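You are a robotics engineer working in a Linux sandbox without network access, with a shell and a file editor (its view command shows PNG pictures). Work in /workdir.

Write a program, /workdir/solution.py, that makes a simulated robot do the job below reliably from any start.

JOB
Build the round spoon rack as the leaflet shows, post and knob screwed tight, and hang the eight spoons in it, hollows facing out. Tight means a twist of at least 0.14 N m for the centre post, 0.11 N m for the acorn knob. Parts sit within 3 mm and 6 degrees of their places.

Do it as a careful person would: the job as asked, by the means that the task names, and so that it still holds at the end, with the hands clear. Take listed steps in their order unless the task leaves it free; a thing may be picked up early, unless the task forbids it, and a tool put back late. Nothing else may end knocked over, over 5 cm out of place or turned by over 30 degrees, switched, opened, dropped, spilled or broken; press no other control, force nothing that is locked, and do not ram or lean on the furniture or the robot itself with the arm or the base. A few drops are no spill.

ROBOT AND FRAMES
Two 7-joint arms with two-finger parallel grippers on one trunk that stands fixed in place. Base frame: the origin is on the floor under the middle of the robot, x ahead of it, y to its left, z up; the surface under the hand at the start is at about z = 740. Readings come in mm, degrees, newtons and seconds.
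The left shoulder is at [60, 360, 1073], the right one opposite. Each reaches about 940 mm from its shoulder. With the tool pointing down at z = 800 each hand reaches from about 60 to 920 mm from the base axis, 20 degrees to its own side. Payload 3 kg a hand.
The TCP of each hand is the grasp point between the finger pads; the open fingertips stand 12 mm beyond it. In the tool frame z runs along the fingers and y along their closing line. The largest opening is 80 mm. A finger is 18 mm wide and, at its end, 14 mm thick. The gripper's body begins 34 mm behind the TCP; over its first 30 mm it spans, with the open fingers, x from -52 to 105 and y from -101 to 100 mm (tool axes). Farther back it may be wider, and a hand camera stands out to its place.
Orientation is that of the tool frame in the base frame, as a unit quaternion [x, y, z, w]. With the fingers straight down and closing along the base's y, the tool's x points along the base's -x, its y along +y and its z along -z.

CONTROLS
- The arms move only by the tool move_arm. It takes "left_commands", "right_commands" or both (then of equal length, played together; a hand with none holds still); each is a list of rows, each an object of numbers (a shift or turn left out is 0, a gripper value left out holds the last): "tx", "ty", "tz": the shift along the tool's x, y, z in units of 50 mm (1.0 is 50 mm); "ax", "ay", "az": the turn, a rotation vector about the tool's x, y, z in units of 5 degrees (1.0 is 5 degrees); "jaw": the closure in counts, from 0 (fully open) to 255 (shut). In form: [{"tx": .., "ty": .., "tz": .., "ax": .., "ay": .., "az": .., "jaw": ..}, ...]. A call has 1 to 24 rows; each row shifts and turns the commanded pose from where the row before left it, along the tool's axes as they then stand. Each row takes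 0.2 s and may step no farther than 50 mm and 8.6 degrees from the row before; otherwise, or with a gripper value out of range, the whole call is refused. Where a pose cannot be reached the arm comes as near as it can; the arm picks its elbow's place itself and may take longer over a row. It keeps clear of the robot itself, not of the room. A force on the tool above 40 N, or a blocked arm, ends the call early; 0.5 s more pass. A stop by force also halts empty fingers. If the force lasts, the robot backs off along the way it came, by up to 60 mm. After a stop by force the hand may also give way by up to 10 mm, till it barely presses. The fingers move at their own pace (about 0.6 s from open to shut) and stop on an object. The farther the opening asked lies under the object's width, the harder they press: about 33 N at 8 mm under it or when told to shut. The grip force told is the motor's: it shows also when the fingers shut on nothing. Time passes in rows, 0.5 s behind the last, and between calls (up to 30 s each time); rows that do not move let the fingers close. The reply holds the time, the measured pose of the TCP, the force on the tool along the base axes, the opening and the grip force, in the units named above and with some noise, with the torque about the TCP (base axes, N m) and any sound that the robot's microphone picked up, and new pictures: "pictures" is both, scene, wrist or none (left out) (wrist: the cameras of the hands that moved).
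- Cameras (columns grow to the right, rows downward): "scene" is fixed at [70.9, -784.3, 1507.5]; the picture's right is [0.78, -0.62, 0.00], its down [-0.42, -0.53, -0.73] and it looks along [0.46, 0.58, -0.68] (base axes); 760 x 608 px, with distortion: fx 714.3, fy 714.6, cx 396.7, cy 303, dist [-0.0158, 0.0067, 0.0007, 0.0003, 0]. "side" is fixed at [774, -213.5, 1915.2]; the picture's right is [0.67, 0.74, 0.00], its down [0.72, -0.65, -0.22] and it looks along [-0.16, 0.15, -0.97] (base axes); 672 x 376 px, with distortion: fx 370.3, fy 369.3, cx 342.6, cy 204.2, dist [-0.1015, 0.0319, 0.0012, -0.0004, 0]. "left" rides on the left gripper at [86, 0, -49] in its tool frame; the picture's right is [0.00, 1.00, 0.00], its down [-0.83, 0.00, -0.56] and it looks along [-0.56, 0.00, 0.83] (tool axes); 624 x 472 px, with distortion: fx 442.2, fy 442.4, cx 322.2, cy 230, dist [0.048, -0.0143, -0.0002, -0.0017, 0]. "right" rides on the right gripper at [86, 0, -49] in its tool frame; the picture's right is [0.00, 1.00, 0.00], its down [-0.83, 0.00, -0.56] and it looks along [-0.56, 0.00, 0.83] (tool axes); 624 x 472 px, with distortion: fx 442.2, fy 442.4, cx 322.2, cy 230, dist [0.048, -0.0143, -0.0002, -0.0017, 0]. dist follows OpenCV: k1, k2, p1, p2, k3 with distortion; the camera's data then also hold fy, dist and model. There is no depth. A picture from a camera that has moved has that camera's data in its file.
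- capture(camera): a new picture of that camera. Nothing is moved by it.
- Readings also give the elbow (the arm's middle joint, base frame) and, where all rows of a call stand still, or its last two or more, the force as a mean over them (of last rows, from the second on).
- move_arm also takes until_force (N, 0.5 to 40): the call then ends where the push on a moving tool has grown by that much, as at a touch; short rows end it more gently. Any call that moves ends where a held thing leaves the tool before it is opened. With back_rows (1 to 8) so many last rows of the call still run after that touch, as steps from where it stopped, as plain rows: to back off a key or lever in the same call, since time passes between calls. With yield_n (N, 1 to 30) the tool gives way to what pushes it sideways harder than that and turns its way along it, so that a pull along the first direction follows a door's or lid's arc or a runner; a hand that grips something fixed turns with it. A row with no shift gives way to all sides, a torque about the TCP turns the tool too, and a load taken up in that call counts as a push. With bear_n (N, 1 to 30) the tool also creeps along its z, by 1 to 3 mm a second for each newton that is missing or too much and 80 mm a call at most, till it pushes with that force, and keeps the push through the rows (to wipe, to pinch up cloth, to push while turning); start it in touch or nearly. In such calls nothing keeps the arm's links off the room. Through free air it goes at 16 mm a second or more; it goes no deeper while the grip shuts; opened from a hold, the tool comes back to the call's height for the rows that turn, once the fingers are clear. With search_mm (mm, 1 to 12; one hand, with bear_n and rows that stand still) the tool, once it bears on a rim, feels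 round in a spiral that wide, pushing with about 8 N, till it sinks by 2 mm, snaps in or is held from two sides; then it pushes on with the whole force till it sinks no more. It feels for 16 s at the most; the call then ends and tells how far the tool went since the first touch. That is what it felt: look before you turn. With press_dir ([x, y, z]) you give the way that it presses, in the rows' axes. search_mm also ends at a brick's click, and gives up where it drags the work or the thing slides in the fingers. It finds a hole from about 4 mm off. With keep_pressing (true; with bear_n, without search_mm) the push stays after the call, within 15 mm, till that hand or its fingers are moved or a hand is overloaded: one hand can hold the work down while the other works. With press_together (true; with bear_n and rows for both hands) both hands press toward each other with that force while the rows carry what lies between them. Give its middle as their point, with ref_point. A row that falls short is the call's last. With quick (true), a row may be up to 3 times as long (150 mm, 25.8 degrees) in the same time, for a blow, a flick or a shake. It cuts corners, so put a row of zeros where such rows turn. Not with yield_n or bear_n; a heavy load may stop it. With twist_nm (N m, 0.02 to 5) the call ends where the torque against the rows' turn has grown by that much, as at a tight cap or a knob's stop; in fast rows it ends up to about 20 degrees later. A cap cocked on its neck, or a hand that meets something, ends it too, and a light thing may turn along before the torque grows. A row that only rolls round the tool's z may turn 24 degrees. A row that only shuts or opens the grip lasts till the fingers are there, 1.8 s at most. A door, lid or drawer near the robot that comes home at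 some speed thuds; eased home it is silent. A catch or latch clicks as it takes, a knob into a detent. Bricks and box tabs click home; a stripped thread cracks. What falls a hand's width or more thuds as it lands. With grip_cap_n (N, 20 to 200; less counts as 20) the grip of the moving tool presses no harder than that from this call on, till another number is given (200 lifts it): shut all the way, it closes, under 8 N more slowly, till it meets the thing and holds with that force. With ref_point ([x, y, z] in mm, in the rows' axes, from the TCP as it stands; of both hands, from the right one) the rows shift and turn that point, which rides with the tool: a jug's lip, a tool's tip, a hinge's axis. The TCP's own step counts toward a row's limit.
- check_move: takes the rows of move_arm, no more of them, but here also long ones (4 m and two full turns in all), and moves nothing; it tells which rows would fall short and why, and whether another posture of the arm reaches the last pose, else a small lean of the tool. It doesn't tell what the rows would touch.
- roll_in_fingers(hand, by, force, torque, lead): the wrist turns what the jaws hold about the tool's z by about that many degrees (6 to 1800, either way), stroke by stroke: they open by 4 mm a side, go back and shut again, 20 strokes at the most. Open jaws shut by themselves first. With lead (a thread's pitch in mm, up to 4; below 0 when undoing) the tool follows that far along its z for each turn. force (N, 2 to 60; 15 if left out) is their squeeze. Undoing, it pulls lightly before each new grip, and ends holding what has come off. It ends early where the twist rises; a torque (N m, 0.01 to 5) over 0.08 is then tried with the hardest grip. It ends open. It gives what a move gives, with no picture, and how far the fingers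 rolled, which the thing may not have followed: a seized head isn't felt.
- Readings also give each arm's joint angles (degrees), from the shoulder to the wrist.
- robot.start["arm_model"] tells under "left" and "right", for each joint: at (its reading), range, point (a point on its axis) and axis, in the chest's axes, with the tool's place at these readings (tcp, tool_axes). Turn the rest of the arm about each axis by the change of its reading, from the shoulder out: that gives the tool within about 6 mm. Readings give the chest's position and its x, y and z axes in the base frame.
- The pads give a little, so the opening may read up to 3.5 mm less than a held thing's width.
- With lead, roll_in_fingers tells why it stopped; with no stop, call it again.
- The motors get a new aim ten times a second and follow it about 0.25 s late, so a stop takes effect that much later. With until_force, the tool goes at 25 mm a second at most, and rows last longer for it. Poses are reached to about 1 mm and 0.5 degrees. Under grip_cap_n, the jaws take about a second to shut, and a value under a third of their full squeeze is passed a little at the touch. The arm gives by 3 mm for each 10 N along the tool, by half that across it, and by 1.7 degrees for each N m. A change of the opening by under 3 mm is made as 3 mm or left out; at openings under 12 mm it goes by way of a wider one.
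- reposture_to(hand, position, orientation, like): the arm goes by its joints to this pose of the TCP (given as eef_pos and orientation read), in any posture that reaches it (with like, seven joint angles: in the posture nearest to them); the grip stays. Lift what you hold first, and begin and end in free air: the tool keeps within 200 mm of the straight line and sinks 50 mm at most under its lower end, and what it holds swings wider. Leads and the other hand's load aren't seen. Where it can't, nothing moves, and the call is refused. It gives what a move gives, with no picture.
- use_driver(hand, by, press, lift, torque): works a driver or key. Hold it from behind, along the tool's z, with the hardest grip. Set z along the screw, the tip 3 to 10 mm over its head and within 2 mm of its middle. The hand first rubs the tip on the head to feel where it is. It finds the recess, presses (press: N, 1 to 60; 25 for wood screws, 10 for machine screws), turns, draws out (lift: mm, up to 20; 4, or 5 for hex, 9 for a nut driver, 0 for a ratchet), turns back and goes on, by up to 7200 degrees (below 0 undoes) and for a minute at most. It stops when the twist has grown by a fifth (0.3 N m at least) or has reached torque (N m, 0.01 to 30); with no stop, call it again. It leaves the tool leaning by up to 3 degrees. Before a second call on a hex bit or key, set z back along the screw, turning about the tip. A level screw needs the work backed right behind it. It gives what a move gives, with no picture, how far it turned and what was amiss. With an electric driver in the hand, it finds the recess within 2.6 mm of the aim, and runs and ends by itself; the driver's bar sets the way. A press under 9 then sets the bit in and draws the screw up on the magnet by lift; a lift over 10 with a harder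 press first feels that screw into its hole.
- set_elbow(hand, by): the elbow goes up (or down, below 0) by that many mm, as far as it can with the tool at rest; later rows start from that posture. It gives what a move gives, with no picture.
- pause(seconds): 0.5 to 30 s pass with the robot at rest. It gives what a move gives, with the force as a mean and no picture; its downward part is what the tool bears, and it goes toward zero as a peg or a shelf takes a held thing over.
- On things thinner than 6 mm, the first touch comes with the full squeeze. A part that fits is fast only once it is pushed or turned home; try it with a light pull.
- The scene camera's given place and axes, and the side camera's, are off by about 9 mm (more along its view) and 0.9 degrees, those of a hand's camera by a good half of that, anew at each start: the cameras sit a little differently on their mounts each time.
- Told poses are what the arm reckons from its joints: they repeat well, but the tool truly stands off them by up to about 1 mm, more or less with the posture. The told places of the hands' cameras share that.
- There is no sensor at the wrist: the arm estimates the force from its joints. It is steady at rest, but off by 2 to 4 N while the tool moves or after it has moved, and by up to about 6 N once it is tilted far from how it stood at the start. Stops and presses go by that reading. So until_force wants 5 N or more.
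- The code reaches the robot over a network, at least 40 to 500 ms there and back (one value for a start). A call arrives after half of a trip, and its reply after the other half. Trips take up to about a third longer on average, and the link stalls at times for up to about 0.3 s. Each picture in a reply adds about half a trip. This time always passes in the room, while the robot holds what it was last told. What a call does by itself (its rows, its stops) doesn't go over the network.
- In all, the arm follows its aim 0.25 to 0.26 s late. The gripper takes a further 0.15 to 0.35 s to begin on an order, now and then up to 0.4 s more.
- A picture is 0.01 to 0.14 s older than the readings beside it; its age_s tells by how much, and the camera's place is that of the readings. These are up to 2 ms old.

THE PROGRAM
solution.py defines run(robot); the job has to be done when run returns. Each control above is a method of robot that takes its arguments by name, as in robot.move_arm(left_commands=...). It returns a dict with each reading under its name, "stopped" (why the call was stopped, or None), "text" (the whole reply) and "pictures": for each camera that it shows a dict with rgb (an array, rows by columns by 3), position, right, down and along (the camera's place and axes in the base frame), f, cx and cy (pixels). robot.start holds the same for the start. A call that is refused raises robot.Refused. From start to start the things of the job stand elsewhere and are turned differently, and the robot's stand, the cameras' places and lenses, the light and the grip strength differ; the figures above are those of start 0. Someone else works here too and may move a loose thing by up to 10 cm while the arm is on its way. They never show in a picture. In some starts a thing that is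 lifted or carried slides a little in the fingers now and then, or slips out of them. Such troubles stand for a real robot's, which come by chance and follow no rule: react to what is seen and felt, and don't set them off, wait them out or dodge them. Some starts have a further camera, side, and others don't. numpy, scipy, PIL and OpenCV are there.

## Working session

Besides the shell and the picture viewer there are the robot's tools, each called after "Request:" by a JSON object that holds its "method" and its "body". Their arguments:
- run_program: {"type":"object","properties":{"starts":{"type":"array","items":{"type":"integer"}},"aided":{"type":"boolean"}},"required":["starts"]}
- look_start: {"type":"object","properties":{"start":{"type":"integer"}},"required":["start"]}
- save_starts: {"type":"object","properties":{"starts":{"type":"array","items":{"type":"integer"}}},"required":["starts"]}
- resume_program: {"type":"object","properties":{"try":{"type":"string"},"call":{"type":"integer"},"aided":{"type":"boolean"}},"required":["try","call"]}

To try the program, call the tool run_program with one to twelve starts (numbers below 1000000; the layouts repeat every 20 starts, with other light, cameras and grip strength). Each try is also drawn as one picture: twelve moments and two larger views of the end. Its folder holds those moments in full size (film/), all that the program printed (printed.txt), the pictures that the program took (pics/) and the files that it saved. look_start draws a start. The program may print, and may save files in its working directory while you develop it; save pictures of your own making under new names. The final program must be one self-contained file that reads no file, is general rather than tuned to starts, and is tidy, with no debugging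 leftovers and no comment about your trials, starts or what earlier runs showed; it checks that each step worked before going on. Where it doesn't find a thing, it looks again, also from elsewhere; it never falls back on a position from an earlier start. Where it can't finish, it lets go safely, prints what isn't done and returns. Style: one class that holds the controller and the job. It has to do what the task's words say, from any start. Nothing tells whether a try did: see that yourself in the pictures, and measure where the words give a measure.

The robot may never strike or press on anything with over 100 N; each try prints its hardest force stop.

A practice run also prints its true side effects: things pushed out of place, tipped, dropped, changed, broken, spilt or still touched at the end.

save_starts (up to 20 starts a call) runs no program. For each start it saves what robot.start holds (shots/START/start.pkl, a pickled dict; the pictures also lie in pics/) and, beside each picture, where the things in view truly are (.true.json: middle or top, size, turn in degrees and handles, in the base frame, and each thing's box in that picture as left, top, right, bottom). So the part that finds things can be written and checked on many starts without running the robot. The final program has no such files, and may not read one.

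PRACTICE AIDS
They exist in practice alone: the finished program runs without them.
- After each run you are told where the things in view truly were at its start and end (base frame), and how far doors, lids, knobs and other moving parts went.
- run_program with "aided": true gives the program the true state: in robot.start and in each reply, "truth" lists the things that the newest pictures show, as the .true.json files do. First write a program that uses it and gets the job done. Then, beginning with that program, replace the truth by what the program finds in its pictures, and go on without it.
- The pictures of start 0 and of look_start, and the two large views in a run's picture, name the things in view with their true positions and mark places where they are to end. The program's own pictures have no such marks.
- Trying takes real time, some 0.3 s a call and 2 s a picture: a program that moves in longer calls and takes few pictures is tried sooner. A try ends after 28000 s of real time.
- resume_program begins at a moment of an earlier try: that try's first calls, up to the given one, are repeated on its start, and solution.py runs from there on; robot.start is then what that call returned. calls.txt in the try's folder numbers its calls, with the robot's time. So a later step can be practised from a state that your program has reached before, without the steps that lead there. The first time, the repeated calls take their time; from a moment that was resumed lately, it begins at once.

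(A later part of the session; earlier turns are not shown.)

```bash
cd /workdir && ls && ls src old && cat final.sh && cat src/60_job.py
```

```text
__pycache__
ba0.py
bench.py
dry.py
ed.py
endv.py
final.sh
hov.pkl
hov.py
lay.py
lg.sh
lib1.py
lib2.py
mk.sh
mont.py
montage.py
o0.txt
o1.txt
off.py
old
pics
pk.py
pv.py
rect.py
runs
shots
solution.py
spots.py
src
start0
t.py
t2.py
t_yaw.py
tools.py
top.txt
tr.py
v
old:
e1.py
e10.py
e2.py
e3.py
e4.py
e5.py
e6.py
e7.py
e8.py
e9.py
kin.py
lib0.py
r2.py
solution_054.py
src_036
src_038b
src_044
src_047
src_048
src_051
src_052
src_053
src_054

src:
00_head.py
10_geom.py
15_parts.py
20_vision.py
30_motion.py
40_look.py
50_hands.py
60_job.py
x1.py
x2.py
x3.py
x4.py
x5.py
x6.py
x7.py
x8.py
x9.py
x_common.py
x_dev.py
x_survey.py
z_run.py
#!/bin/sh
cd /workdir/src; cat [0-9]*.py z_run.py | grep -v '^ *log(' > ../solution.py; cd ..; python3 -m py_compile solution.py

    # ------------------------------------------------------------ fitting parts

    def come_over(self, ways, gates):
        """Carries the held part to a gate (an offset) of the best of the ways (cost, target, heading) in.

        Gives the number of that way.
        """
        options = []
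        for cost, target, heading in ways:
            place, axes = self.tool_for(RIGHT, target, heading)
            options += [(cost + rank / 2, [(place + offset, axes) for offset in (target[1] @ gate, gate[2] / 2 * Z, 0)])
                        for rank, gate in enumerate(gates)]
        return self.reach(RIGHT, options) // len(gates)

    def insert(self, target, heading, depth, force, offset):
        """Sets the held part into its place, which it enters depth mm higher; gives the way that is left."""
        point, (_, axes) = self.held[RIGHT].pose[0], self.tool_for(RIGHT, target, heading)
        aim = self.home_in(RIGHT, point, target[0] + axes @ offset + depth * Z, axes, (11, 7, 3)) - depth * Z
        gap = self.lower(RIGHT, aim, 8)
        if force > 8 and gap < ENTERED * depth:
            gap = self.lower(RIGHT, aim, force)
        return gap

    def fit_in(self, seat, heading, depth, force):
        """Tries the held part at its seat on the rack, measuring both anew each time, till it enters.

        Gives the way that is left.
        """
        for offset in TRIALS:
            place, axes = self.tool_for(RIGHT, chained(self.rack, seat), heading)
            if not self.move(RIGHT, place + (depth + 18) * Z, axes, step=15, rest=1, until_force=14):
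                self.shift(RIGHT, 30 * Z, step=15)
                break
            self.see_load(RIGHT, self.check_rack())
            gap = self.insert(chained(self.rack, seat), heading, depth, force, offset)
            if gap < ENTERED * depth:
                return gap
            self.shift(RIGHT, (depth - gap + 8) * Z, step=10)
        raise Trouble(f"the {self.held[RIGHT].shape.name} does not go into its place")

    def hemmed_in(self, shape):
        """The parts of a kind that are so near the foot that the wheel would keep the hands from them."""
        return [pose for pose in self.loose[shape.name] for foot in self.loose["foot"]
                if length((placed(shape.lower[0] * Z, pose) - foot[0])[:2]) < HAND_ROOM]

    def make_room(self):
        """Stands post and knob up, and gets them and the spoons out from under the place of the wheel."""
        self.upend(KNOB)
        self.upend(POST)
        self.empty_hands()
        for shape in (POST, KNOB, SPOON, SPOON, SPOON):
            if self.stale or not self.loose["foot"]:
                self.search(FOOT, RIGHT, anywhere=True)
            self.bring_near(shape, self.hemmed_in(shape))

    def mount_wheel(self):
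        """Sets the large wheel on the stud of the foot."""
        self.make_room()
        self.park(LEFT)
        self.search(FOOT, RIGHT)
        seat = self.loose["foot"][0][0] + WHEEL_HEIGHT * Z
        headings = range(-60, 61, 20)
        heading = headings[self.reach(RIGHT, [
            (abs(heading) / 30, [(seat + rise * Z, facing(heading)) for rise in (90, 26)]) for heading in headings])]
        match = fit(FOOT, self.loose["foot"][0], [self.look(RIGHT)], [4, 4, 0.3, 0.7, 0.7, 0], (seat, np.eye(3)))
        if not convincing(FOOT, match):
            raise Trouble("the foot is not where it was")
        target = np.r_[placed(WHEEL_HEIGHT * Z, match.pose)[:2], seat[2]], np.eye(3)
        self.fetch(WHEEL)
        self.come_over([(0, target, heading)], [(STUD_LENGTH + 35) * Z])
        for offset in TRIALS[1:]:
            self.see_load(RIGHT, self.look(RIGHT))
            gap = self.insert(target, heading, STUD_LENGTH, 8, offset)
            if abs(gap) < 3:
                self.rack = target[0], turn(Z, heading_of(chained(self.pose(RIGHT), self.held[RIGHT].pose)[1][:, 0]))
                self.built = [(shape, SEATS[shape.name][0]) for shape in (FOOT, WHEEL)]
                self.loose["foot"] = []
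                self.let_go(RIGHT, 70, spare=20)
                return
            self.shift(RIGHT, (STUD_LENGTH + 20 - gap) * Z, step=10)
            if gap < 0:
                break
        raise Trouble("the wheel does not go onto the stud")

    def clear_wheel(self):
        """Takes a spindle off the wheel that has fallen onto it, if one is missing from the table."""
        if self.stale:
            self.take_stock(self.read_views(self.sweep()))
        if len(self.loose["spindle"]) < len(self.open_seats(SPINDLE)):
            view = self.find_rack()
            view.screens = []
            guesses = candidates(SPINDLE, [view], ON_WHEEL, self.rack[0], 100)
            self.bring_near(SPINDLE, recognise(SPINDLE, guesses, [view]))

    def mount_spindle(self):
        """Presses a spindle into the next free hole of the wheel."""
        if not any(self.held.values()):
            self.clear_wheel()
        self.fetch(SPINDLE)
        seat = self.open_seats(SPINDLE)[0]
        inward = heading_of(-self.rack[1] @ seat[0])
        ways = [(abs(skew) / 20, chained(self.rack, seat), inward + skew) for skew in range(-180, 180, 15)]
        gap = self.fit_in(seat, ways[self.come_over(ways, [85 * Z])][2], TENON, 20)
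        if gap < -9:
            raise Trouble("the spindle did not meet the wheel")
        if gap > 1.5:
            match = self.see_load(RIGHT, self.look(RIGHT))
            if not convincing(SPINDLE, match) or length((match.pose[0] - placed(seat[0], self.rack))[:2]) > 4.5:
                self.shift(RIGHT, 80 * Z, step=10)
                if not convincing(SPINDLE, match):
                    self.set_down(RIGHT)
                raise Trouble("the spindle has turned in the fingers")
        self.built.append((SPINDLE, seat))
        self.let_go(RIGHT, 50, spare=11)

    def straighten(self, seat, lean):
        """Draws a spindle upright by shutting the jaws on it over its hole, and presses it home."""
        along, width = SPINDLE.upper
        across = heading_of(self.rack[1] @ lean)
        headings = [(abs(skew) / 10, facing(across + side + skew))
                    for side in (-90, 90) for skew in (0, 15, -15, 30, -30)]
        self.jaws(RIGHT, width + 13)
        grip = seat[0] + (along + 2) * Z
        axes = headings[self.reach(RIGHT, [(cost, [(placed(grip + height * Z, self.rack), axes) for height in (60, 0)])
                                           for cost, axes in headings])][1]
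        self.check_rack()
        aside = self.rack[1] @ lean * max(0, 0.9 - 3 / length(lean))
        aim = self.home_in(RIGHT, np.zeros(3), placed(grip, self.rack) + aside, axes, (22, 12, 4, 0)) - aside
        self.close_on(RIGHT, SPINDLE, chained(self.rack, seat), along, width)
        if aside.any():
            self.move(RIGHT, aim + 2 * Z, step=3)
        self.lower(RIGHT, aim - 5 * aside.any() * Z, 16)
        self.let_go(RIGHT, 50, spare=11)

    def mount_crown(self):
        """Sets the spindles upright and presses the crown onto their tenons."""
        self.empty_hands()
        for _ in range(4):
            leaning = [(seat, lean) for seat, lean in self.count_spindles() if length(lean) > 1.1]
            if self.open_seats(SPINDLE):
                raise Trouble("a spindle is missing from the wheel")
            if not leaning:
                break
            for seat, lean in leaning:
                self.straighten(seat, lean)
        self.fetch(CROWN)
        seat = SEATS["crown"][0]
        ways = [(abs(heading) / 30, chained(self.rack, seat), heading) for heading in range(-60, 61, 15)]
        gap = self.fit_in(seat, ways[self.come_over(ways, [65 * Z])][2], POST.height - 42, 22)
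        if not -7 < gap < 2.2:
            self.shift(RIGHT, (65 - gap) * Z, step=10)
            raise Trouble("the crown does not go down over the spindles")
        self.built.append((CROWN, seat))
        self.let_go(RIGHT, 50, spare=20)

    # ------------------------------------------------------------ screwing

    def wind_back(self, poses, rise):
        """Takes the right hand over the one of the poses from which it can best turn clockwise; gives its number."""
        swings = turn(Z, -np.linspace(0, FIRST_STROKE, 7))
        return self.reach(RIGHT, [(0, [(place + rise * Z, axes)] + [(place, swing @ axes) for swing in swings])
                                  for place, axes in poses])

    def start_thread(self, shape):
        """Sets the post or the knob on its stud and turns it till the thread draws it down."""
        self.upend(shape)
        self.fetch(shape)
        seat, (pitch, _), headings = SEATS[shape.name][0], THREADS[shape.name], range(-180, 180, 15)
        heading = headings[self.wind_back([self.tool_for(RIGHT, chained(self.rack, seat), h) for h in headings], 45)]
        for offset in TRIALS[1:6]:
            self.check_rack()
            target = chained(self.rack, seat)
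            point, (_, axes) = self.held[RIGHT].pose[0], self.tool_for(RIGHT, target, heading)
            aim = self.home_in(RIGHT, point, target[0] + THREAD * Z + axes @ offset, axes, (14, 9, 5))
            self.lower(RIGHT, aim - 3 * Z, 6)
            self.shift(RIGHT, -3 * Z, rest=2)
            top = self.pose(RIGHT)[0][2]
            self.roll(RIGHT, FIRST_STROKE, 12, pitch)
            drawn = top - self.pose(RIGHT)[0][2]
            log("top", top - aim[2], drawn)
            self.shift(RIGHT, 3 * Z)
            if drawn > 0.5 * pitch * FIRST_STROKE / 360 and abs(top - aim[2]) < 5:
                self.built.append((shape, seat))
                self.driven[shape.name] = FIRST_STROKE
                self.let_go(RIGHT, 45)
                return
            self.roll(RIGHT, -FIRST_STROKE - 10, 12, pitch)
            self.shift(RIGHT, 35 * Z, step=10)
        raise Trouble(f"the thread of the {shape.name} does not catch")

    def grip_screw(self, shape, afresh=False):
        """Shuts the right hand on the mounted post or knob."""
        (along, width), (pitch, run) = shape.upper, THREADS[shape.name]
        grip = SEATS[shape.name][0][0] + (along + pitch / 360 * max(0, run - self.driven[shape.name])) * Z
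        if afresh:
            self.park(LEFT)
            self.jaws(RIGHT, width + 14)
            self.wind_back([(placed(grip, self.rack), facing(heading)) for heading in range(-180, 180, 15)], 50)
            self.check_rack()
        self.move(RIGHT, placed(grip, self.rack), step=15, rest=1)
        if not width - 5 < self.jaws(RIGHT, 0) < width + 1.5:
            self.jaws(RIGHT, width + 14)
            raise Trouble(f"the right hand missed the {shape.name}")

    def twist(self):
        """Turns the right hand a little way clockwise and tells whether the rack turned with it."""
        before = self.spun
        self.roll(RIGHT, TWIST, 4)
        self.see_rack(self.look(RIGHT), np.arange(-5, TWIST + 6, 5))
        log("twist", self.spun - before, self.spun)
        return self.spun - before > TWIST / 2

    def press(self, force):
        """Presses down on what the right hand holds, or takes the push off it."""
        self.move(RIGHT, np.r_[self.aim[RIGHT][0][:2], self.pose(RIGHT)[0][2] - force / STIFFNESS], rest=1)

    def tighten(self, shape):
        """Runs the post or the knob down and twists it hard, with a push that keeps the foot from slipping.

        The thread is at its stop when the rack, not pushed, turns with the hand.
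        """
        name, width, (pitch, run) = shape.name, shape.upper[1], THREADS[shape.name]
        self.grip_screw(shape, afresh=True)
        while (stroke := min(240, run - self.driven[name])) > 1:
            self.press(5)
            self.roll(RIGHT, stroke, 16, pitch)
            self.driven[name] += stroke
            self.press(0)
            self.jaws(RIGHT, width + 12)
            self.roll(RIGHT, -stroke, 23.5)
            self.see_rack(self.look(RIGHT), (0, 5, 10, 15))
            self.grip_screw(shape)
        at_stop = False
        for _ in range(4):
            self.press(11)
            for _ in range(3):
                self.twist()
            self.press(0)
            was_at_stop, at_stop = at_stop, self.twist()
            if was_at_stop and at_stop:
                self.tight.append(name)
                break
        self.jaws(RIGHT, width + 14)
        self.shift(RIGHT, 60 * Z, step=15)
        self.find_rack()
        if name not in self.tight:
            raise Trouble(f"the {name} is not tight yet")

    def turn_rack(self, degrees):
        """Turns the rack clockwise by its knob, taking most of its weight."""
        goal = self.spun + degrees
        self.grip_screw(KNOB, afresh=True)
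        self.shift(RIGHT, 2 * Z)
        for _ in range(int(FIRST_STROKE / TWIST)):
            if self.spun > goal - TWIST / 2:
                break
            self.twist()
        self.shift(RIGHT, -2 * Z)
        self.jaws(RIGHT, KNOB.upper[1] + 14)
        self.shift(RIGHT, 60 * Z, step=15)

    # ------------------------------------------------------------ moving the rack

    def rack_handle(self):
        """The screwed part by which the rack can be lifted, if there is one."""
        shape = KNOB if self.mounted(CROWN) else POST
        return shape if shape.name in self.tight else None

    def carry_rack(self, spots):
        """Lifts the rack over what lies on the table and stands it on the best of the spots (cost, place)."""
        shape = self.rack_handle()
        grip = placed(SEATS[shape.name][0][0] + shape.upper[0] * Z, self.rack)
        ways = [(cost, (spot - grip) * [1, 1, 0], facing(heading))
                for cost, spot in spots for heading in range(-90, 91, 30)]
        self.park(LEFT)
        self.jaws(RIGHT, shape.upper[1] + 14)
        offset = ways[self.reach(RIGHT, [(cost, [(grip + way, axes) for way in (50 * Z, 0, offset + 50 * Z, offset)])
                                         for cost, offset, axes in ways])][1]
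        self.check_rack()
        self.grip_screw(shape)
        start = self.aim[RIGHT][0]
        if self.shift(RIGHT, 52 * Z, step=6):
            self.shift(RIGHT, offset, step=8, rest=1, until_force=10)
        if self.width(RIGHT) > shape.upper[1] - 8:
            self.move(RIGHT, np.r_[self.aim[RIGHT][0][:2], start[2] - 1], step=4, rest=1)
        self.rack = self.rack[0] + (self.aim[RIGHT][0] - start) * [1, 1, 0], self.rack[1]
        self.jaws(RIGHT, shape.upper[1] + 14)
        self.shift(RIGHT, 60 * Z, step=15)
        self.find_rack()

    def set_rack_aside(self, point):
        """Stands the rack on bare table, far enough from a point near it for a hand to get down there."""
        if not self.rack_handle() or length((point - self.rack[0])[:2]) > HAND_ROOM + 40:
            return
        places = GROUND[::8, ::8][self.room[::8, ::8] > FOOT.radius + 6]
        for solid in self.solids(but=("rack",)):
            spare = FOOT.radius + 10 if solid.centre[2] < TABLE + 25 else WHEEL.radius + 60
            places = places[distance_to(solid, places + (solid.centre[2] - TABLE) * Z) > spare]
        far, away = (length((places - other)[:, :2]) for other in (self.rack[0], point))
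        cost = far / 60 + np.maximum(0, HAND_ROOM + 60 - away) / 15
        spots = [(cost[number], places[number]) for number in np.argsort(cost)[:40:3] if away[number] > HAND_ROOM - 30]
        if spots:
            self.home = self.home or self.rack
            self.carry_rack(spots)

    def put_rack_back(self):
        if self.home and length(self.rack[0] - self.home[0]) > 15:
            self.empty_hands()
            self.carry_rack([(0, self.home[0])])
            if length(self.rack[0] - self.home[0]) > 15:
                raise Trouble("the rack is not back in its place")
        self.home = None

    # ------------------------------------------------------------ the spoons

    def near_slots(self, turns):
        """For each clockwise turn of the rack, the free slots that the right hand could then serve."""
        headings = np.arange(-210, -14, 15)
        grip = placed(SPOON.upper[0] * Z, SEATS["spoon"][0])
        options = [(0, [(self.rack[0] + turn(Z, heading) @ (grip + way), facing(heading + 180)) for way in (gate, 0)])
                   for heading, gate in product(headings, GATES)]
        served = np.unique([headings[number // len(GATES)]
                            for cost, number, _ in self.rate(RIGHT, options, but=(LEFT,)) if cost < 14])
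        return [[seat for seat in self.open_seats(SPOON)
                 if np.sum(np.abs(wrapped(heading_of(self.rack[1] @ seat[0]) - angle - served)) <= 15) > 1]
                for angle in turns]

    def hang_spoon(self):
        """Hangs a spoon in a free slot with its hollow outward, or first turns a free slot into reach."""
        turns = np.arange(0, FIRST_STROKE, TWIST)
        slots = self.near_slots(turns)
        if not slots[0] and not any(self.held.values()):
            counts = np.array([len(seats) for seats in slots])
            self.turn_rack(turns[np.convolve(counts, [1, 3, 1], "same").argmax()])
            return self.review()
        self.fetch(SPOON)
        seats = slots[0] or self.open_seats(SPOON)
        seat = seats[self.come_over([(0, chained(self.rack, seat), 0) for seat in seats], GATES)]
        gap = self.fit_in(seat, 0, HANDLE, 8)
        if abs(gap) > 6:
            self.shift(RIGHT, (HANDLE + 20 - gap) * Z, step=15)
            raise Trouble("the spoon does not go down into its slot")
        self.let_go(RIGHT, 55, spare=11)
        self.square_spoon(seat)
        self.built.append((SPOON, seat))

    def square_spoon(self, seat):
        """Looks from over a slot whether a spoon hangs in it, and turns it till its hollow faces straight out."""
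        for _ in range(4):
            view, target = self.check_rack(), chained(self.rack, seat)
            guesses = [(0, angle * Z) for angle in (0, 12, -12)]
            match = match_tilted(SPOON, target, view, HANDLE, guesses, [1, 1, 3, 3, 3, 4])
            askew = bearing(relative(target, match.pose))
            log("hung", match.outline, relative(target, match.pose))
            if match.outline < 0.35:
                self.stale = True
                raise Trouble("the spoon does not hang in its slot")
            if abs(askew) < 3:
                return
            pose = target[0], target[1] @ turn(Z, askew)
            self.home_in(RIGHT, np.zeros(3), *self.takes(SPOON, 0, pose)[0][1][1], (40, 10, 0))
            self.close_on(RIGHT, SPOON, pose, *SPOON.upper)
            self.move(RIGHT, *self.tool_for(RIGHT, target, 0), rest=1)
            self.let_go(RIGHT, 55, spare=11)
        raise Trouble("the spoon hangs askew in its slot")

    # ------------------------------------------------------------ the job

    def steps_left(self):
        """The steps (name, action) of the leaflet that are not done yet, in their order."""
        steps = [
            (self.calibrated, "survey the table", self.survey),
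            (self.mounted(WHEEL), "set the large wheel on the foot", self.mount_wheel),
            (self.mounted(POST), "start the centre post", lambda: self.start_thread(POST)),
            ("post" in self.tight, "tighten the centre post", lambda: self.tighten(POST)),
            (not self.home, "put the rack back", self.put_rack_back),
            (not self.open_seats(SPINDLE), "set the spindles", self.mount_spindle),
            (self.mounted(CROWN), "press the crown on", self.mount_crown),
            (self.mounted(KNOB), "start the knob", lambda: self.start_thread(KNOB)),
            ("knob" in self.tight, "tighten the knob", lambda: self.tighten(KNOB)),
            (not self.open_seats(SPOON), "hang the spoons", self.hang_spoon),
            (abs(wrapped(self.spun)) < 20, "turn the rack back", lambda: self.turn_rack(-self.spun % 360))]
        return [(name, action) for done, name, action in steps if not done]

    def review(self):
        """Looks where the rack is and what it holds: it may have been nudged, or a part have dropped into place."""
        known = self.mounted(SPOON)
        if "knob" in self.tight:
            self.count_spoons()
        elif self.mounted(CROWN):
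            self.find_rack()
        else:
            self.count_spindles()
        for seat in self.mounted(SPOON):
            if all(seat is not other for other in known):
                self.jaws(RIGHT, SPOON.upper[1] + 10)
                self.reach(RIGHT, self.takes(SPOON, 0, chained(self.rack, seat), hover=33))
                self.square_spoon(seat)

    def back_off(self):
        """Lets go of the rack and lifts each hand that is down among the things."""
        for hand in (RIGHT, LEFT):
            if not self.held[hand] and self.now[hand + "_grip_force"] > 5:
                self.jaws(hand, self.width(hand) + 12)
            if self.clearance(hand, self.posture(hand)[None], self.carried(hand), but=(RIGHT,))[0] < 20:
                self.shift(hand, 70 * Z, step=15)

    def attempt(self, action):
        """Does one step and tells whether it worked."""
        for step in (action, self.back_off):
            try:
                step()
                return step is action
            except (Trouble, self.robot.Refused) as trouble:
                print(f"Trouble: {trouble}.")
        return False

    def do_job(self):
        """Works through the leaflet, trying a failed step anew, and ends with both hands empty and clear."""
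        failures = most = 0
        for _ in range(120):
            if not self.steps_left() or failures == 12:
                break
            if not self.attempt(self.steps_left()[0][1]):
                failures += 1
                if failures % 3 == 0:
                    self.attempt(self.empty_hands)
                if self.rack and not self.held[RIGHT]:
                    self.attempt(self.review)
            if len(self.built) > most:
                failures, most = 0, len(self.built)
        for hand in HANDS:
            if self.held[hand]:
                self.attempt(lambda: self.set_down(hand))
        for hand in HANDS:
            self.attempt(lambda: self.park(hand))
        left = [name for name, _ in self.steps_left()]
        print("Not done: " + "; ".join(left) + "." if left else "The rack is built and its eight spoons hang in it.")
```

```bash
cd /workdir && cat src/00_head.py src/30_motion.py src/50_hands.py
```

```text
"""Builds the round spoon rack with two arms and hangs its eight spoons."""
from contextlib import suppress
from itertools import product
from types import SimpleNamespace as Record

import cv2
import numpy as np
from scipy import ndimage
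from scipy.spatial import cKDTree
from scipy.spatial.distance import cdist
from scipy.spatial.transform import Rotation

# Lengths are in mm, angles in degrees, forces in N. A pose is a pair: position, matrix of axes.
X, Y, Z = np.eye(3)
LEFT, RIGHT = HANDS = "left", "right"
OTHER = {LEFT: RIGHT, RIGHT: LEFT}
TABLE = 740.0
WORKSPACE, EXTENT, CELL = np.array([580.0, -30.0, TABLE]), (380, 770), 2

# The hand camera in the tool frame, and the lean of the tool at which it looks straight down.
LENS = np.array([86.0, 0.0, -49.0])
PLUMB = 34.2
STIFFNESS = 1.7
JOINT_COST = np.array([3, 3, 2, 2, 1, 1, 0.5])
# How far from its limits each joint should stay, and how far the elbow may swing out.
JOINT_MARGIN = np.array([25, 25, 25, 10, 25, 25, 25])
ELBOW_SWING = 65.0
# How far over the table from its shoulder a hand gets with ease.
EASY_REACH = 720.0
LOAD_PLAY = [1, 0.7, 1.5, 1, 3, 2]


class Trouble(Exception):
    """A step did not work."""


class OutOfReach(Trouble):
    """A hand cannot get to where it is needed."""


class RackBuilder:
    """The controller of both arms and the job."""

    def __init__(self, robot):
        self.robot = robot
        self.now = robot.start
        self.arm = {hand: read_arm(robot.start, hand) for hand in HANDS}
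        self.aim = {hand: self.pose(hand) for hand in HANDS}
        self.mount = {hand: np.zeros(6) for hand in HANDS}
        self.table = {}
        self.held = {hand: None for hand in HANDS}
        self.loose = {shape.name: [] for shape in KINDS}
        self.built = []
        self.rack = None
        self.home = None
        self.leaflet = []
        self.room = None
        self.failed_grips = []
        self.stale = False
        self.calibrated = False
        self.driven = {}
        self.tight = []
        self.spun = 0.0
        self.random = np.random.default_rng(0)

    # ------------------------------------------------------------ readings and plain moves

    def pose(self, hand):
        return np.array(self.now[hand + "_eef_pos"]), Rotation.from_quat(self.now[hand + "_orientation"]).as_matrix()

    def posture(self, hand):
        return np.array(self.now[hand + "_joint angles"])

    def width(self, hand):
        return self.now[hand + "_width"]

    def force(self, hand):
        return np.array(self.now[hand + "_contact_force"])

    def send(self, hand, rows, **options):
        """Plays rows on one hand and tells whether they ran to their end."""
        for first in range(0, len(rows), 24):
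            self.now = self.robot.move_arm(**{hand + "_commands": rows[first:first + 24]}, **options)
            if self.now["stopped"]:
                break
        return not self.now["stopped"]

    def move(self, hand, position=None, axes=None, step=45.0, rest=0, **options):
        """Moves the tool in a straight line, step mm a row, and tells whether it got through."""
        start, start_axes = self.aim[hand]
        position = start if position is None else np.array(position, float)
        axes = start_axes if axes is None else axes
        swing = Rotation.from_matrix(start_axes.T @ axes).as_rotvec(degrees=True)
        count = max(1, int(np.ceil(max(length(position - start) / step, length(swing) / 8))))
        way = (position - start) @ start_axes
        steps = [np.r_[way @ turn(swing, row / count), swing] / count for row in range(count)]
        through = self.send(hand, rows_of(steps) + [{}] * rest, **options)
        self.keep_aim(hand, position, axes)
        self.check_hold(hand)
        return through

    def check_hold(self, hand):
        held = self.held[hand]
        if held and self.width(hand) < held.width - 5:
            self.held[hand], self.stale = None, True
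            raise Trouble(f"the {held.shape.name} slipped out of the {hand} hand")

    def keep_aim(self, hand, position, axes):
        """Takes the pose as the commanded one, but the measured pose if the hand did not get there."""
        true_position, true_axes = self.pose(hand)
        askew = np.degrees(Rotation.from_matrix(axes.T @ true_axes).magnitude())
        missed = self.now["stopped"] or length(true_position - position) > 16 or askew > 3
        self.aim[hand] = (true_position, true_axes) if missed else (position, axes)

    def shift(self, hand, offset, **options):
        return self.move(hand, self.aim[hand][0] + offset, **options)

    def roll(self, hand, degrees, step=20.0, lead=0.0):
        """Turns the tool about its fingers, clockwise when they point down; it advances by lead in each turn."""
        position, axes = self.aim[hand]
        count, advance = int(np.ceil(abs(degrees) / step)), lead * degrees / 360
        through = self.send(hand, rows_of([np.r_[advance * Z, degrees * Z] / count] * count))
        self.keep_aim(hand, position + advance * axes[:, 2], axes @ turn(Z, degrees))
        if not through:
            raise Trouble(f"the {hand} hand was stopped while it turned")

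    def home_in(self, hand, point, target, axes, heights):
        """Brings a point of the tool frame down over the target, working off what the joints' friction leaves.

        Gives the position to command for the point to be at the target.
        """
        aim = target - axes @ point
        for height in heights:
            if not self.move(hand, aim + height * Z, axes, step=5, rest=1, until_force=14):
                raise Trouble(f"the {hand} hand met something on its way down")
            aim = aim + np.clip(target - placed(point, self.pose(hand)), -1.5, 1.5) * [1, 1, 0]
        return aim

    def lower(self, hand, goal, force):
        """Pushes down to the goal till it meets the force twice at one height, and eases off.

        Gives the way that is left.
        """
        height = np.inf
        for _ in range(5):
            through = self.move(hand, goal - force / STIFFNESS * Z, step=5, until_force=force)
            height, before = self.pose(hand)[0][2], height
            if through or before - height < 0.8 or height < goal[2] + 1:
                break
        self.move(hand, np.r_[goal[:2], height])
        return self.pose(hand)[0][2] - goal[2]

    def jaws(self, hand, width):
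        if not self.send(hand, [{"jaw": float(np.clip(255 * (1 - width / 80), 0, 255))}]):
            self.aim[hand] = self.pose(hand)
        return self.width(hand)

    # ------------------------------------------------------------ ways through the room

    def solids(self, but=()):
        """What stands on the table, but for the named kinds of loose parts and the rack."""
        things = [(shape, pose) for shape in KINDS if shape.name not in but for pose in self.loose[shape.name]]
        if "rack" not in but:
            things += [(shape, chained(self.rack, pose)) for shape, pose in self.built]
        return self.leaflet + [solid for shape, pose in things for solid in solids_of(shape, pose)]

    def carried(self, hand, opening=None):
        """Balls in the tool frame that cover the fingers and what they hold."""
        out = (self.width(hand) if opening is None else opening) / 2 + 7
        fingers = [(0, side * out, z, 9) for side in (-1, 1) for z in (3, -14, -30)]
        return fingers + (balls_of(self.held[hand].shape, self.held[hand].pose) if self.held[hand] else [])

    def clearance(self, hand, postures, extra=(), but=(), beside=None):
        """The least gap in each posture to the table, the things on it, the trunk and the other arm.

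        beside is the other arm's posture if it is not the present one.
        """
        centres, radii = body_balls(self.arm[hand], postures, extra)
        gaps = np.minimum(centres[..., 2] - TABLE, distance_to(drum([-30, 0], 190, 0, 1800), centres))
        low = centres[..., 2] - radii < TABLE + 330
        for solid in self.solids(but):
            gaps[low] = np.minimum(gaps[low], distance_to(solid, centres[low]))
        other = OTHER[hand]
        if other not in but:
            beside = self.posture(other) if beside is None else beside
            (others,), other_radii = body_balls(self.arm[other], beside[None], self.carried(other) if extra else ())
            apart = cdist(centres.reshape(-1, 3), others) - other_radii
            gaps = np.minimum(gaps, apart.min(1).reshape(gaps.shape))
        return (gaps - radii).min(1)

    def rate(self, hand, options, but=(), tries=10, beside=None):
        """Ranks options (cost, poses) by how well the arm can pass through their poses in straight lines.

        The fingers and their load have to be clear only at the first pose. Gives (cost, number of the
        option, first posture) for each option that is in reach and clear.
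        """
        arm, here, tries = self.arm[hand], self.posture(hand), max(tries, 60 // len(options))
        count = len(options) * tries
        seeds = arm.at + self.random.normal(size=(count, 7)) * [30, 20, 40, 20, 50, 25, 0]
        seeds[:, 6] = self.random.uniform(arm.low[6], arm.high[6], count)
        seeds[::tries] = here
        postures = np.clip(seeds, arm.low, arm.high)
        cost = np.repeat([float(option[0]) for option in options], tries)
        for leg in range(len(options[0][1])):
            positions, axes = (np.repeat([option[1][leg][part] for option in options], tries, 0) for part in (0, 1))
            postures, miss = solve_postures(arm, positions, axes, postures, *((12,) if leg else (40, 0.5)))
            if not leg:
                first = postures
                cost += np.abs(first - here) @ JOINT_COST / 200 + (first[:, 2] / 45) ** 2
            room = (np.minimum(postures - arm.low, arm.high - postures) / JOINT_MARGIN).min(1)
            gap = self.clearance(hand, postures, () if leg else self.carried(hand), but, beside)
            cost += 6 * np.maximum(0, 1 - room) ** 2 + np.maximum(0, 30 - gap) ** 2 / (300 if leg else 100)
            cost[(miss > 1) | (room < 0.2) | (gap < 2) | (np.abs(first[:, 2]) > ELBOW_SWING)] = np.inf
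        best = cost.reshape(-1, tries).argmin(1) + tries * np.arange(len(options))
        return sorted(((cost[i], i // tries, first[i]) for i in best if np.isfinite(cost[i])), key=lambda r: r[0])

    def reach(self, hand, options, but=()):
        """Takes the hand to the first pose of the best option, whose number it gives."""
        for _ in range(2):
            for _, number, posture in self.rate(hand, options, but)[:4]:
                if self.travel(hand, posture, options[number][1][0]):
                    return number
        raise OutOfReach(f"the {hand} hand finds no way to {np.round(options[0][1][-1][0])}")

    def route(self, hand, goal):
        """Postures between which the joints can go straight from here to the goal, or None."""
        arm, here = self.arm[hand], self.posture(hand)
        carried = self.carried(hand)
        ends = np.minimum(25, self.clearance(hand, np.array([here, goal]), carried) - 2)

        def clear(a, b):
            way = np.linspace(a, b, int(np.abs(b - a).max() / 3) + 3)
            tcp = tool_poses(arm, np.r_[[here, goal], way])[0]
            gone = length(tcp[2:, None] - tcp[:2])
            return np.all(self.clearance(hand, way, carried) >= np.minimum(25, (ends + gone / 8).min(1)))

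        def span(*stops):
            return length(np.diff([here, *stops, goal], axis=0) * JOINT_COST).sum()

        if clear(here, goal):
            return [goal]
        count = 150
        around = here + (goal - here) * self.random.choice([0, 0.25, 0.5, 0.75, 1], (count, 1))
        positions, axes = tool_poses(arm, around)
        detours = self.random.uniform([-1, -0.6, 0], [0.3, 0.6, 1.2], (count, 3))
        positions += detours * self.random.uniform(40, 300, (count, 1))
        around[:, 2] += self.random.normal(0, 12, count)
        stops = solve_postures(arm, positions, axes, around, 12)[0]
        stops = np.clip(stops, arm.low + 6, arm.high - 6)
        stops = sorted(stops[self.clearance(hand, stops, carried) > 30], key=span)[:70]
        early, late = [], []
        for stop in stops:
            before, after = clear(here, stop), clear(stop, goal)
            if before and after:
                return [stop, goal]
            early += [stop] * bool(before)
            late += [stop] * bool(after)
        for a, b in sorted(product(early, late), key=lambda pair: span(*pair))[:150]:
            if clear(a, b):
                return [a, b, goal]
        return None

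    def travel(self, hand, goal, pose):
        """Goes to a posture and its pose by a clear route, and tells whether it got there."""
        arm, stops = self.arm[hand], self.route(hand, goal)
        if stops is None:
            return False
        while stops:
            here = self.posture(hand)
            positions, axes = tool_poses(arm, np.linspace(here, stops[0], 9))
            bulge = length(positions - np.linspace(positions[0], positions[-1], 9)).max()
            if bulge < 60 and positions[:, 2].min() > min(positions[[0, -1], 2]) - 30:
                position, orientation = pose if len(stops) == 1 else (positions[-1], axes[-1])
                try:
                    self.now = self.robot.reposture_to(
                        hand=hand, position=np.array(position, float).tolist(), like=stops[0].tolist(),
                        orientation=Rotation.from_matrix(orientation).as_quat().tolist())
                except self.robot.Refused:
                    if np.abs(stops[0] - here).max() < 20:
                        return False
                else:
                    self.keep_aim(hand, position, orientation)
                    self.check_hold(hand)
                    if self.now["stopped"]:
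                        return False
                    stops.pop(0)
                    continue
            stops.insert(0, (here + stops[0]) / 2)
        return True

    def park(self, hand):
        place = np.array([330, 560 if hand == LEFT else -560, 1150.0])
        if length(self.pose(hand)[0] - place) > 20:
            self.reach(hand, [(0, [(place, facing(0))])])

    # ------------------------------------------------------------ taking, passing and setting down

    def close_on(self, hand, shape, pose, along, width, spare=1.5):
        """Shuts the jaws on a part, which they centre and square between them, and checks that they hold it."""
        found = self.jaws(hand, 0)
        if self.now["stopped"] or not width - 7 < found < width + spare:
            self.jaws(hand, max(found, width) + 14)
            raise Trouble(f"the {hand} hand missed the {shape.name}")
        inside = relative(self.pose(hand), pose)
        pivot, axes = placed(along * Z, inside) * [1, 0, 1], inside[1]
        _, broadside, endwise = (axes * axes[1]).T
        across = unit(broadside if shape is SPOON else max(endwise, Y - endwise, key=length))
< truncated lines 308-358 >
...r(width, skew) / 2 + 7
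            fingers = placed(brick((0,), (-out, out), range(3, -90, -10)), (point, axes))
            return failures < 2 and all(distance_to(solid, fingers).min() > 10 for solid in self.solids(but=self.loose))

        upright, askew = is_upright(pose), skew % 90 != 0
        along, width = hold or (shape.upper if upright else shape.lower)
        hover = shape.height - along + 55 if upright else 85
        swings = range(0, 91, 15) if shape.name in THREADS and upright and not hold else (0,)
        grips = self.grips(shape, pose, *((MOVING_LEANS, [skew, skew + 180]) if hold else (PASSING_LEANS, [0])))
        grips = [(cost, axes) for cost, axes in grips if promising(axes)]
        if not grips:
            raise OutOfReach(f"the {shape.name} cannot be gripped there")
        self.park(OTHER[hand])
        self.jaws(hand, opening_for(width, skew))
        options = [(cost, [(point + way * back, axes) for way in (hover, hover / 2)] +
                    [(point, turn(Z, swing) @ axes) for swing in swings])
                   for cost, axes in grips for point, back in [way_in(pose, axes)]]
        axes = grips[self.reach(hand, options)][1]
        match = match_nearby(shape, pose, self.look(hand))
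        if not convincing(shape, match):
            self.failed_grips.append((placed(along * Z, pose), axes[:, 1]))
            self.shift(hand, 60 * way_in(pose, axes)[1])
            self.search(shape, hand, placed(shape.middle, pose))
            raise Trouble(f"the {shape.name} is not where it was")
        self.loose[shape.name] = [match.pose if other is pose else other for other in self.loose[shape.name]]
        pose, axes = match.pose, turn(Z, wrapped(bearing(match.pose) - bearing(pose), 45)) @ axes
        if shape.mark is NAIL:
            axes = turn(np.cross(Z, pose[1][:, 2]), np.degrees(1)) @ axes
        point, back = way_in(pose, axes)
        self.failed_grips.append((point, axes[:, 1]))
        self.move(hand, point + (hover - 30) * back, axes, step=20)
        self.move(hand, self.home_in(hand, np.zeros(3), point, axes, (14, 6)), step=5, rest=1, until_force=10)
        if askew:
            pose = nudged(pose, np.r_[0 * Z, skew * Z], (point, np.eye(3)))
        self.close_on(hand, shape, pose, along, width, 14 if askew else 1.5)
        self.failed_grips = [(spot, across) for spot, across in self.failed_grips if length(spot - point) > 35]
        if swings[-1]:
            centred, self.held[hand] = chained(self.pose(hand), self.held[hand].pose), None
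            self.jaws(hand, width + 18)
            self.roll(hand, -swings[-1])
            self.close_on(hand, shape, centred, along, width)
        self.loose[shape.name] = [other for other in self.loose[shape.name] if other is not match.pose]
        self.shift(hand, 30 * back, step=10)
        self.shift(hand, (75 if upright and shape is SPINDLE else 35) * back, step=25)

    def tool_for(self, hand, target, heading):
        """The tool pose, as near the heading as the part allows, that holds it upright at the target."""
        held = self.held[hand]
        wanted = heading_of((target[1].T @ facing(heading) @ held.pose[1])[:, 0])
        axes = target[1] @ turn(Z, held.shape.step * np.round(wanted / held.shape.step)) @ held.pose[1].T
        return target[0] - axes @ held.pose[0], axes

    def room_at(self, points):
        """How far the bare table extends around each of the points."""
        return np.min([on_ground(self.room, points)] +
                      [distance_to(solid, points * [1, 1, 0] + solid.centre[2] * Z) for solid in self.solids()], 0)

    def free_spots(self, radius, near, hands):
        """Well spread places (cost, spot) on the bare table with that much room, and with room for the hands."""
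        places = GROUND[::6, ::6].reshape(-1, 3)
        places = places[self.room_at(places) > radius]
        cramp = np.zeros(len(places))
        for solid in self.solids():
            cramp = np.maximum(cramp, (125 - distance_to(solid, places + 80 * Z)) * (solid.centre[2] > TABLE + 30))
        for axis, _ in filter(None, (self.rack, self.home, *self.loose["foot"])):
            cramp += np.maximum(0, HAND_ROOM + 35 - length((places - axis)[:, :2]))
        for hand in hands:
            cramp += np.maximum(0, length((places - self.arm[hand].point[1])[:, :2]) - EASY_REACH)
        cost = length((places - near)[:, :2]) / 150 + cramp / 12
        spots = []
        while np.isfinite(cost).any() and len(spots) < 50:
            spots.append((cost.min(), places[cost.argmin()]))
            cost[length(places - spots[-1][1]) < 40] = np.inf
        return spots

    def put_down(self, hand, near, rests):
        """Lays the held part in one of the ways (cost, height, axes) on a free spot where it can be taken up again.

        A part that touches down early at two spots has turned in the fingers; it is let go where it touches.
        """
        held, upright = self.held[hand], is_upright(rests[0][1:])
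        shape = held.shape
        taker, (along, _) = (RIGHT, shape.upper) if upright else (LEFT, shape.lower)
        options, poses = [], []
        for (remoteness, spot), (cost, height, axes) in product(
                self.free_spots(max(shape.radius + 15, 48), near, {hand, taker}), rests):
            pose = np.r_[(spot - axes @ (shape.height / 2 * Z))[:2], height], axes
            if (room := self.room_at(placed(np.outer((0, 0.25, 0.75, 1), shape.height * Z), pose)).min()) > 20:
                tool = axes @ held.pose[1].T
                down = pose[0] - tool @ held.pose[0]
                poses.append(pose)
                options.append((cost + remoteness + 40 / room, [(down + 70 * Z, tool), (down, tool)]))
        if not options:
            raise Trouble("the table has no free spot")
        retakes = [(0, [(placed(along * Z, pose) + rise * Z, facing(0 if upright else bearing(pose)))
                        for rise in (85, 10)]) for pose in poses]
        costs = {number: cost for cost, number, _ in self.rate(taker, retakes, but=(OTHER[taker],), tries=4)}
        options = [(cost + costs.get(number, 30), way) for number, (cost, way) in enumerate(options)]
        number = self.reach(hand, options)
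        down = options[number][1][1][0] + (0 if upright else 4.5) * Z
        self.move(hand, down + 22 * Z, step=20)
        early = self.lower(hand, down, 6) > 8
        if early and not held.bumped:
            held.bumped = True
            self.room = np.minimum(self.room, length(GROUND - placed(shape.middle, poses[number])))
            self.shift(hand, 50 * Z, step=15)
            return self.put_down(hand, near, rests)
        self.loose[shape.name].insert(0, poses[number])
        self.let_go(hand, shape.height + 10 if upright else 60, spare=20)
        if early:
            self.stale = True
            raise Trouble(f"the {shape.name} met the table sooner than it should")

    def set_down(self, hand):
        """Sets the held part on the table: as it lay, or upright, or at a slant if it is too slim to stand."""
        held, level = self.held[hand], (0 * Z, np.eye(3))
        place, axes = held.rest
        near = np.array([self.table_edge() + 110, -100, TABLE])
        headings = range(-135, 181, 45)
        if not is_upright(held.rest):
            height = min(place[2], TABLE + max(11, held.shape.lower[1] / 2 + 2))
            self.put_down(hand, np.array([480, 60, TABLE]), [
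                (abs(heading + 30) / 60, height, turn(Z, heading - heading_of(axes[:, 2])) @ axes)
                for heading in range(-120, 61, 30)])
        elif held.shape.shade == "pale":
            tip = held.pose[0]
            slant = np.degrees(np.arccos(min(1, 52 / length(tip))) - np.arctan2(tip[0], tip[2]))
            self.put_down(hand, near, [(0, TABLE + 2, facing(heading, slant) @ held.pose[1]) for heading in headings])
            self.stale = True
        else:
            self.put_down(hand, near, [(abs(heading) / 90, TABLE, self.tool_for(hand, level, heading)[1] @ held.pose[1])
                                       for heading in headings])

    def empty_hands(self, but=None):
        for hand in HANDS:
            if self.held[hand] and self.held[hand].shape is not but:
                self.set_down(hand)

    def bring_near(self, shape, poses, limit=0.1):
        """Moves one of these parts to a free spot, and tells whether a grip with so little obstruction was in reach."""
        ways = [(self.obstruction(pose, hold, skew), pose, hold, skew)
                for pose in poses for hold, skew in holds_of(shape, pose)]
        for (obstruction, pose, hold, skew), hand in product(sorted(ways, key=lambda way: round(way[0], 1)), HANDS):
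            if obstruction <= limit:
                with suppress(OutOfReach):
                    self.grasp(hand, shape, pose, hold, skew)
            if self.held[hand]:
                self.set_down(hand)
                return True
        return False

    def draw_out(self, shape):
        """Brings a part into reach, with the rack set aside meanwhile if that is in the way."""
        poses = self.loose[shape.name]
        if not self.bring_near(shape, poses):
            with suppress(OutOfReach):
                self.set_rack_aside(placed(shape.height / 2 * Z, poses[0]))
            self.bring_near(shape, poses, limit=1)
            self.put_rack_back()

    def present(self, heights):
        """Holds the left hand's part upright, well over the table, for the right one; gives the fingers' heading."""
        held = self.held[LEFT]
        edge, options, takes = self.table_edge(), [], []
        spots = product((70, 140, 210, 280), (0, 100, 200, 300), heights)
        for (inward, y, z), heading, tilt in product(spots, (-130, -105, -80), (0, 12)):
            axes = turn(Z, heading_of((facing(heading, -90) @ held.pose[1])[:, 0])) @ held.pose[1].T
            place, axes = np.array([edge + inward, y, z]), turn(toward(heading - 90), tilt) @ axes
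            cost = (z - heights[0]) / 30 + max(0, 210 - inward) / 25 + y / 150 + tilt / 6
            options.append((cost, [(place, axes), (place - 90 * axes[:, 2], axes)]))
            takes.append((heading, self.takes(held.shape, heading, chained((place, axes), held.pose), 80)))
        best = self.rate(LEFT, options, but=(RIGHT,), tries=5)[:80]
        ways = [(cost, takes[number][1][0][1]) for cost, number, _ in best]
        pairs = [best[rank] for _, rank, _ in (self.rate(RIGHT, ways, but=(LEFT,), tries=5) if best else [])]
        for some in (pairs[:6], pairs[6:24]):
            rated = [(cost + taking[0], number, posture) for cost, number, posture in some
                     for taking in self.rate(RIGHT, takes[number][1], beside=posture)[:1] if taking[0] < 16]
            for _, number, posture in sorted(rated, key=lambda pair: pair[0])[:4]:
                if self.travel(LEFT, posture, options[number][1][0]):
                    return takes[number][0]
        raise OutOfReach(f"the left hand cannot hold the {held.shape.name} out")

    def table_edge(self):
        return GROUND[self.room > 30][:, 0].min() - 30

    def takes(self, shape, heading, pose, hover=50):
        """The right hand's ways (cost, poses) to take a part from above that the left one points toward the heading."""
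        along = max(shape.upper[0], shape.lower[0] + 27)
        point, up = placed(along * Z + RIM * X * (shape is SPOON), pose), pose[1][:, 2]
        backs = [(0, pose[1][:, 0])] if shape is SPOON else [
            (abs(swing) / 20, unit(np.cross(np.cross(up, toward(heading + swing)), up)))
            for swing in (0, 25, -25, 50, -50)]
        return [(cost, [(point + (shape.height - along + hover) * up, axes), (point, axes)])
                for cost, back in backs for axes in [np.array([back, np.cross(back, up), -up]).T]]

    def meet(self):
        """Brings the right hand over the left one's part, higher up if it has to; gives the pose that takes it."""
        held = self.held[LEFT]
        for heights in TABLE + np.array([[175, 220], [260, 300]]):
            with suppress(OutOfReach):
                heading = self.present(heights)
                if held.shape is SPOON:
                    self.see_slide()
                options = self.takes(held.shape, heading, chained(self.pose(LEFT), held.pose))
                return options[self.reach(RIGHT, options)][1][1]
        raise OutOfReach(f"the hands find no place to pass the {held.shape.name}")

    def hand_over(self):
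        """Passes a part that the left hand took lying to the right hand, upright."""
        held, shape = self.held[LEFT], self.held[LEFT].shape
        self.park(RIGHT)
        self.jaws(RIGHT, shape.upper[1] + 20)
        try:
            point, axes = self.meet()
            pose = chained(self.pose(LEFT), held.pose)
            self.move(RIGHT, point - (shape.height - shape.upper[0] + 20) * axes[:, 2], step=20)
            self.home_in(RIGHT, np.zeros(3), point, axes, (10, 0))
            self.close_on(RIGHT, shape, pose, (point - pose[0]) @ pose[1][:, 2], shape.upper[1])
        except Trouble:
            if length(self.pose(RIGHT)[0] - self.pose(LEFT)[0]) < 110:
                self.shift(RIGHT, -70 * self.aim[RIGHT][1][:, 2], step=15)
            self.park(RIGHT)
            self.empty_hands()
            self.stale = True
            raise
        self.held[LEFT] = None
        self.jaws(LEFT, held.width + 22)
        self.shift(LEFT, -90 * self.aim[LEFT][1][:, 2], step=25)
        self.park(LEFT)

    def loose_parts(self, shape):
        """The poses of the loose parts of a kind, in the order in which they are best taken."""
        if self.stale or not self.loose[shape.name]:
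            self.search(shape, RIGHT, anywhere=True)
        return sorted(self.loose[shape.name], key=lambda pose: -pose[0][0] if is_upright(pose) else pose[0][1] - 2000)

    def pick(self, shape):
        """Takes a part of a kind, an upright one with the right hand; tells whether one was in reach."""
        for pose in self.loose_parts(shape):
            if is_upright(pose) or self.obstruction(pose, shape.lower, 0) <= 0.1:
                with suppress(OutOfReach):
                    self.grasp(RIGHT if is_upright(pose) else LEFT, shape, pose)
                    return True
        return False

    def fetch(self, shape):
        """Gets a part upright into the right hand, however it rests."""
        self.empty_hands(but=shape)
        if not any(self.held.values()) and not self.pick(shape):
            self.draw_out(shape)
            if not self.pick(shape):
                raise OutOfReach(f"no hand can get at the {shape.name}")
        if self.held[LEFT]:
            self.hand_over()

    def upend(self, shape):
        """Sees to it that the post or the knob stands on the table."""
        if self.holds(shape) or not is_upright(self.loose_parts(shape)[0]):
            self.fetch(shape)
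            self.set_down(RIGHT)
```

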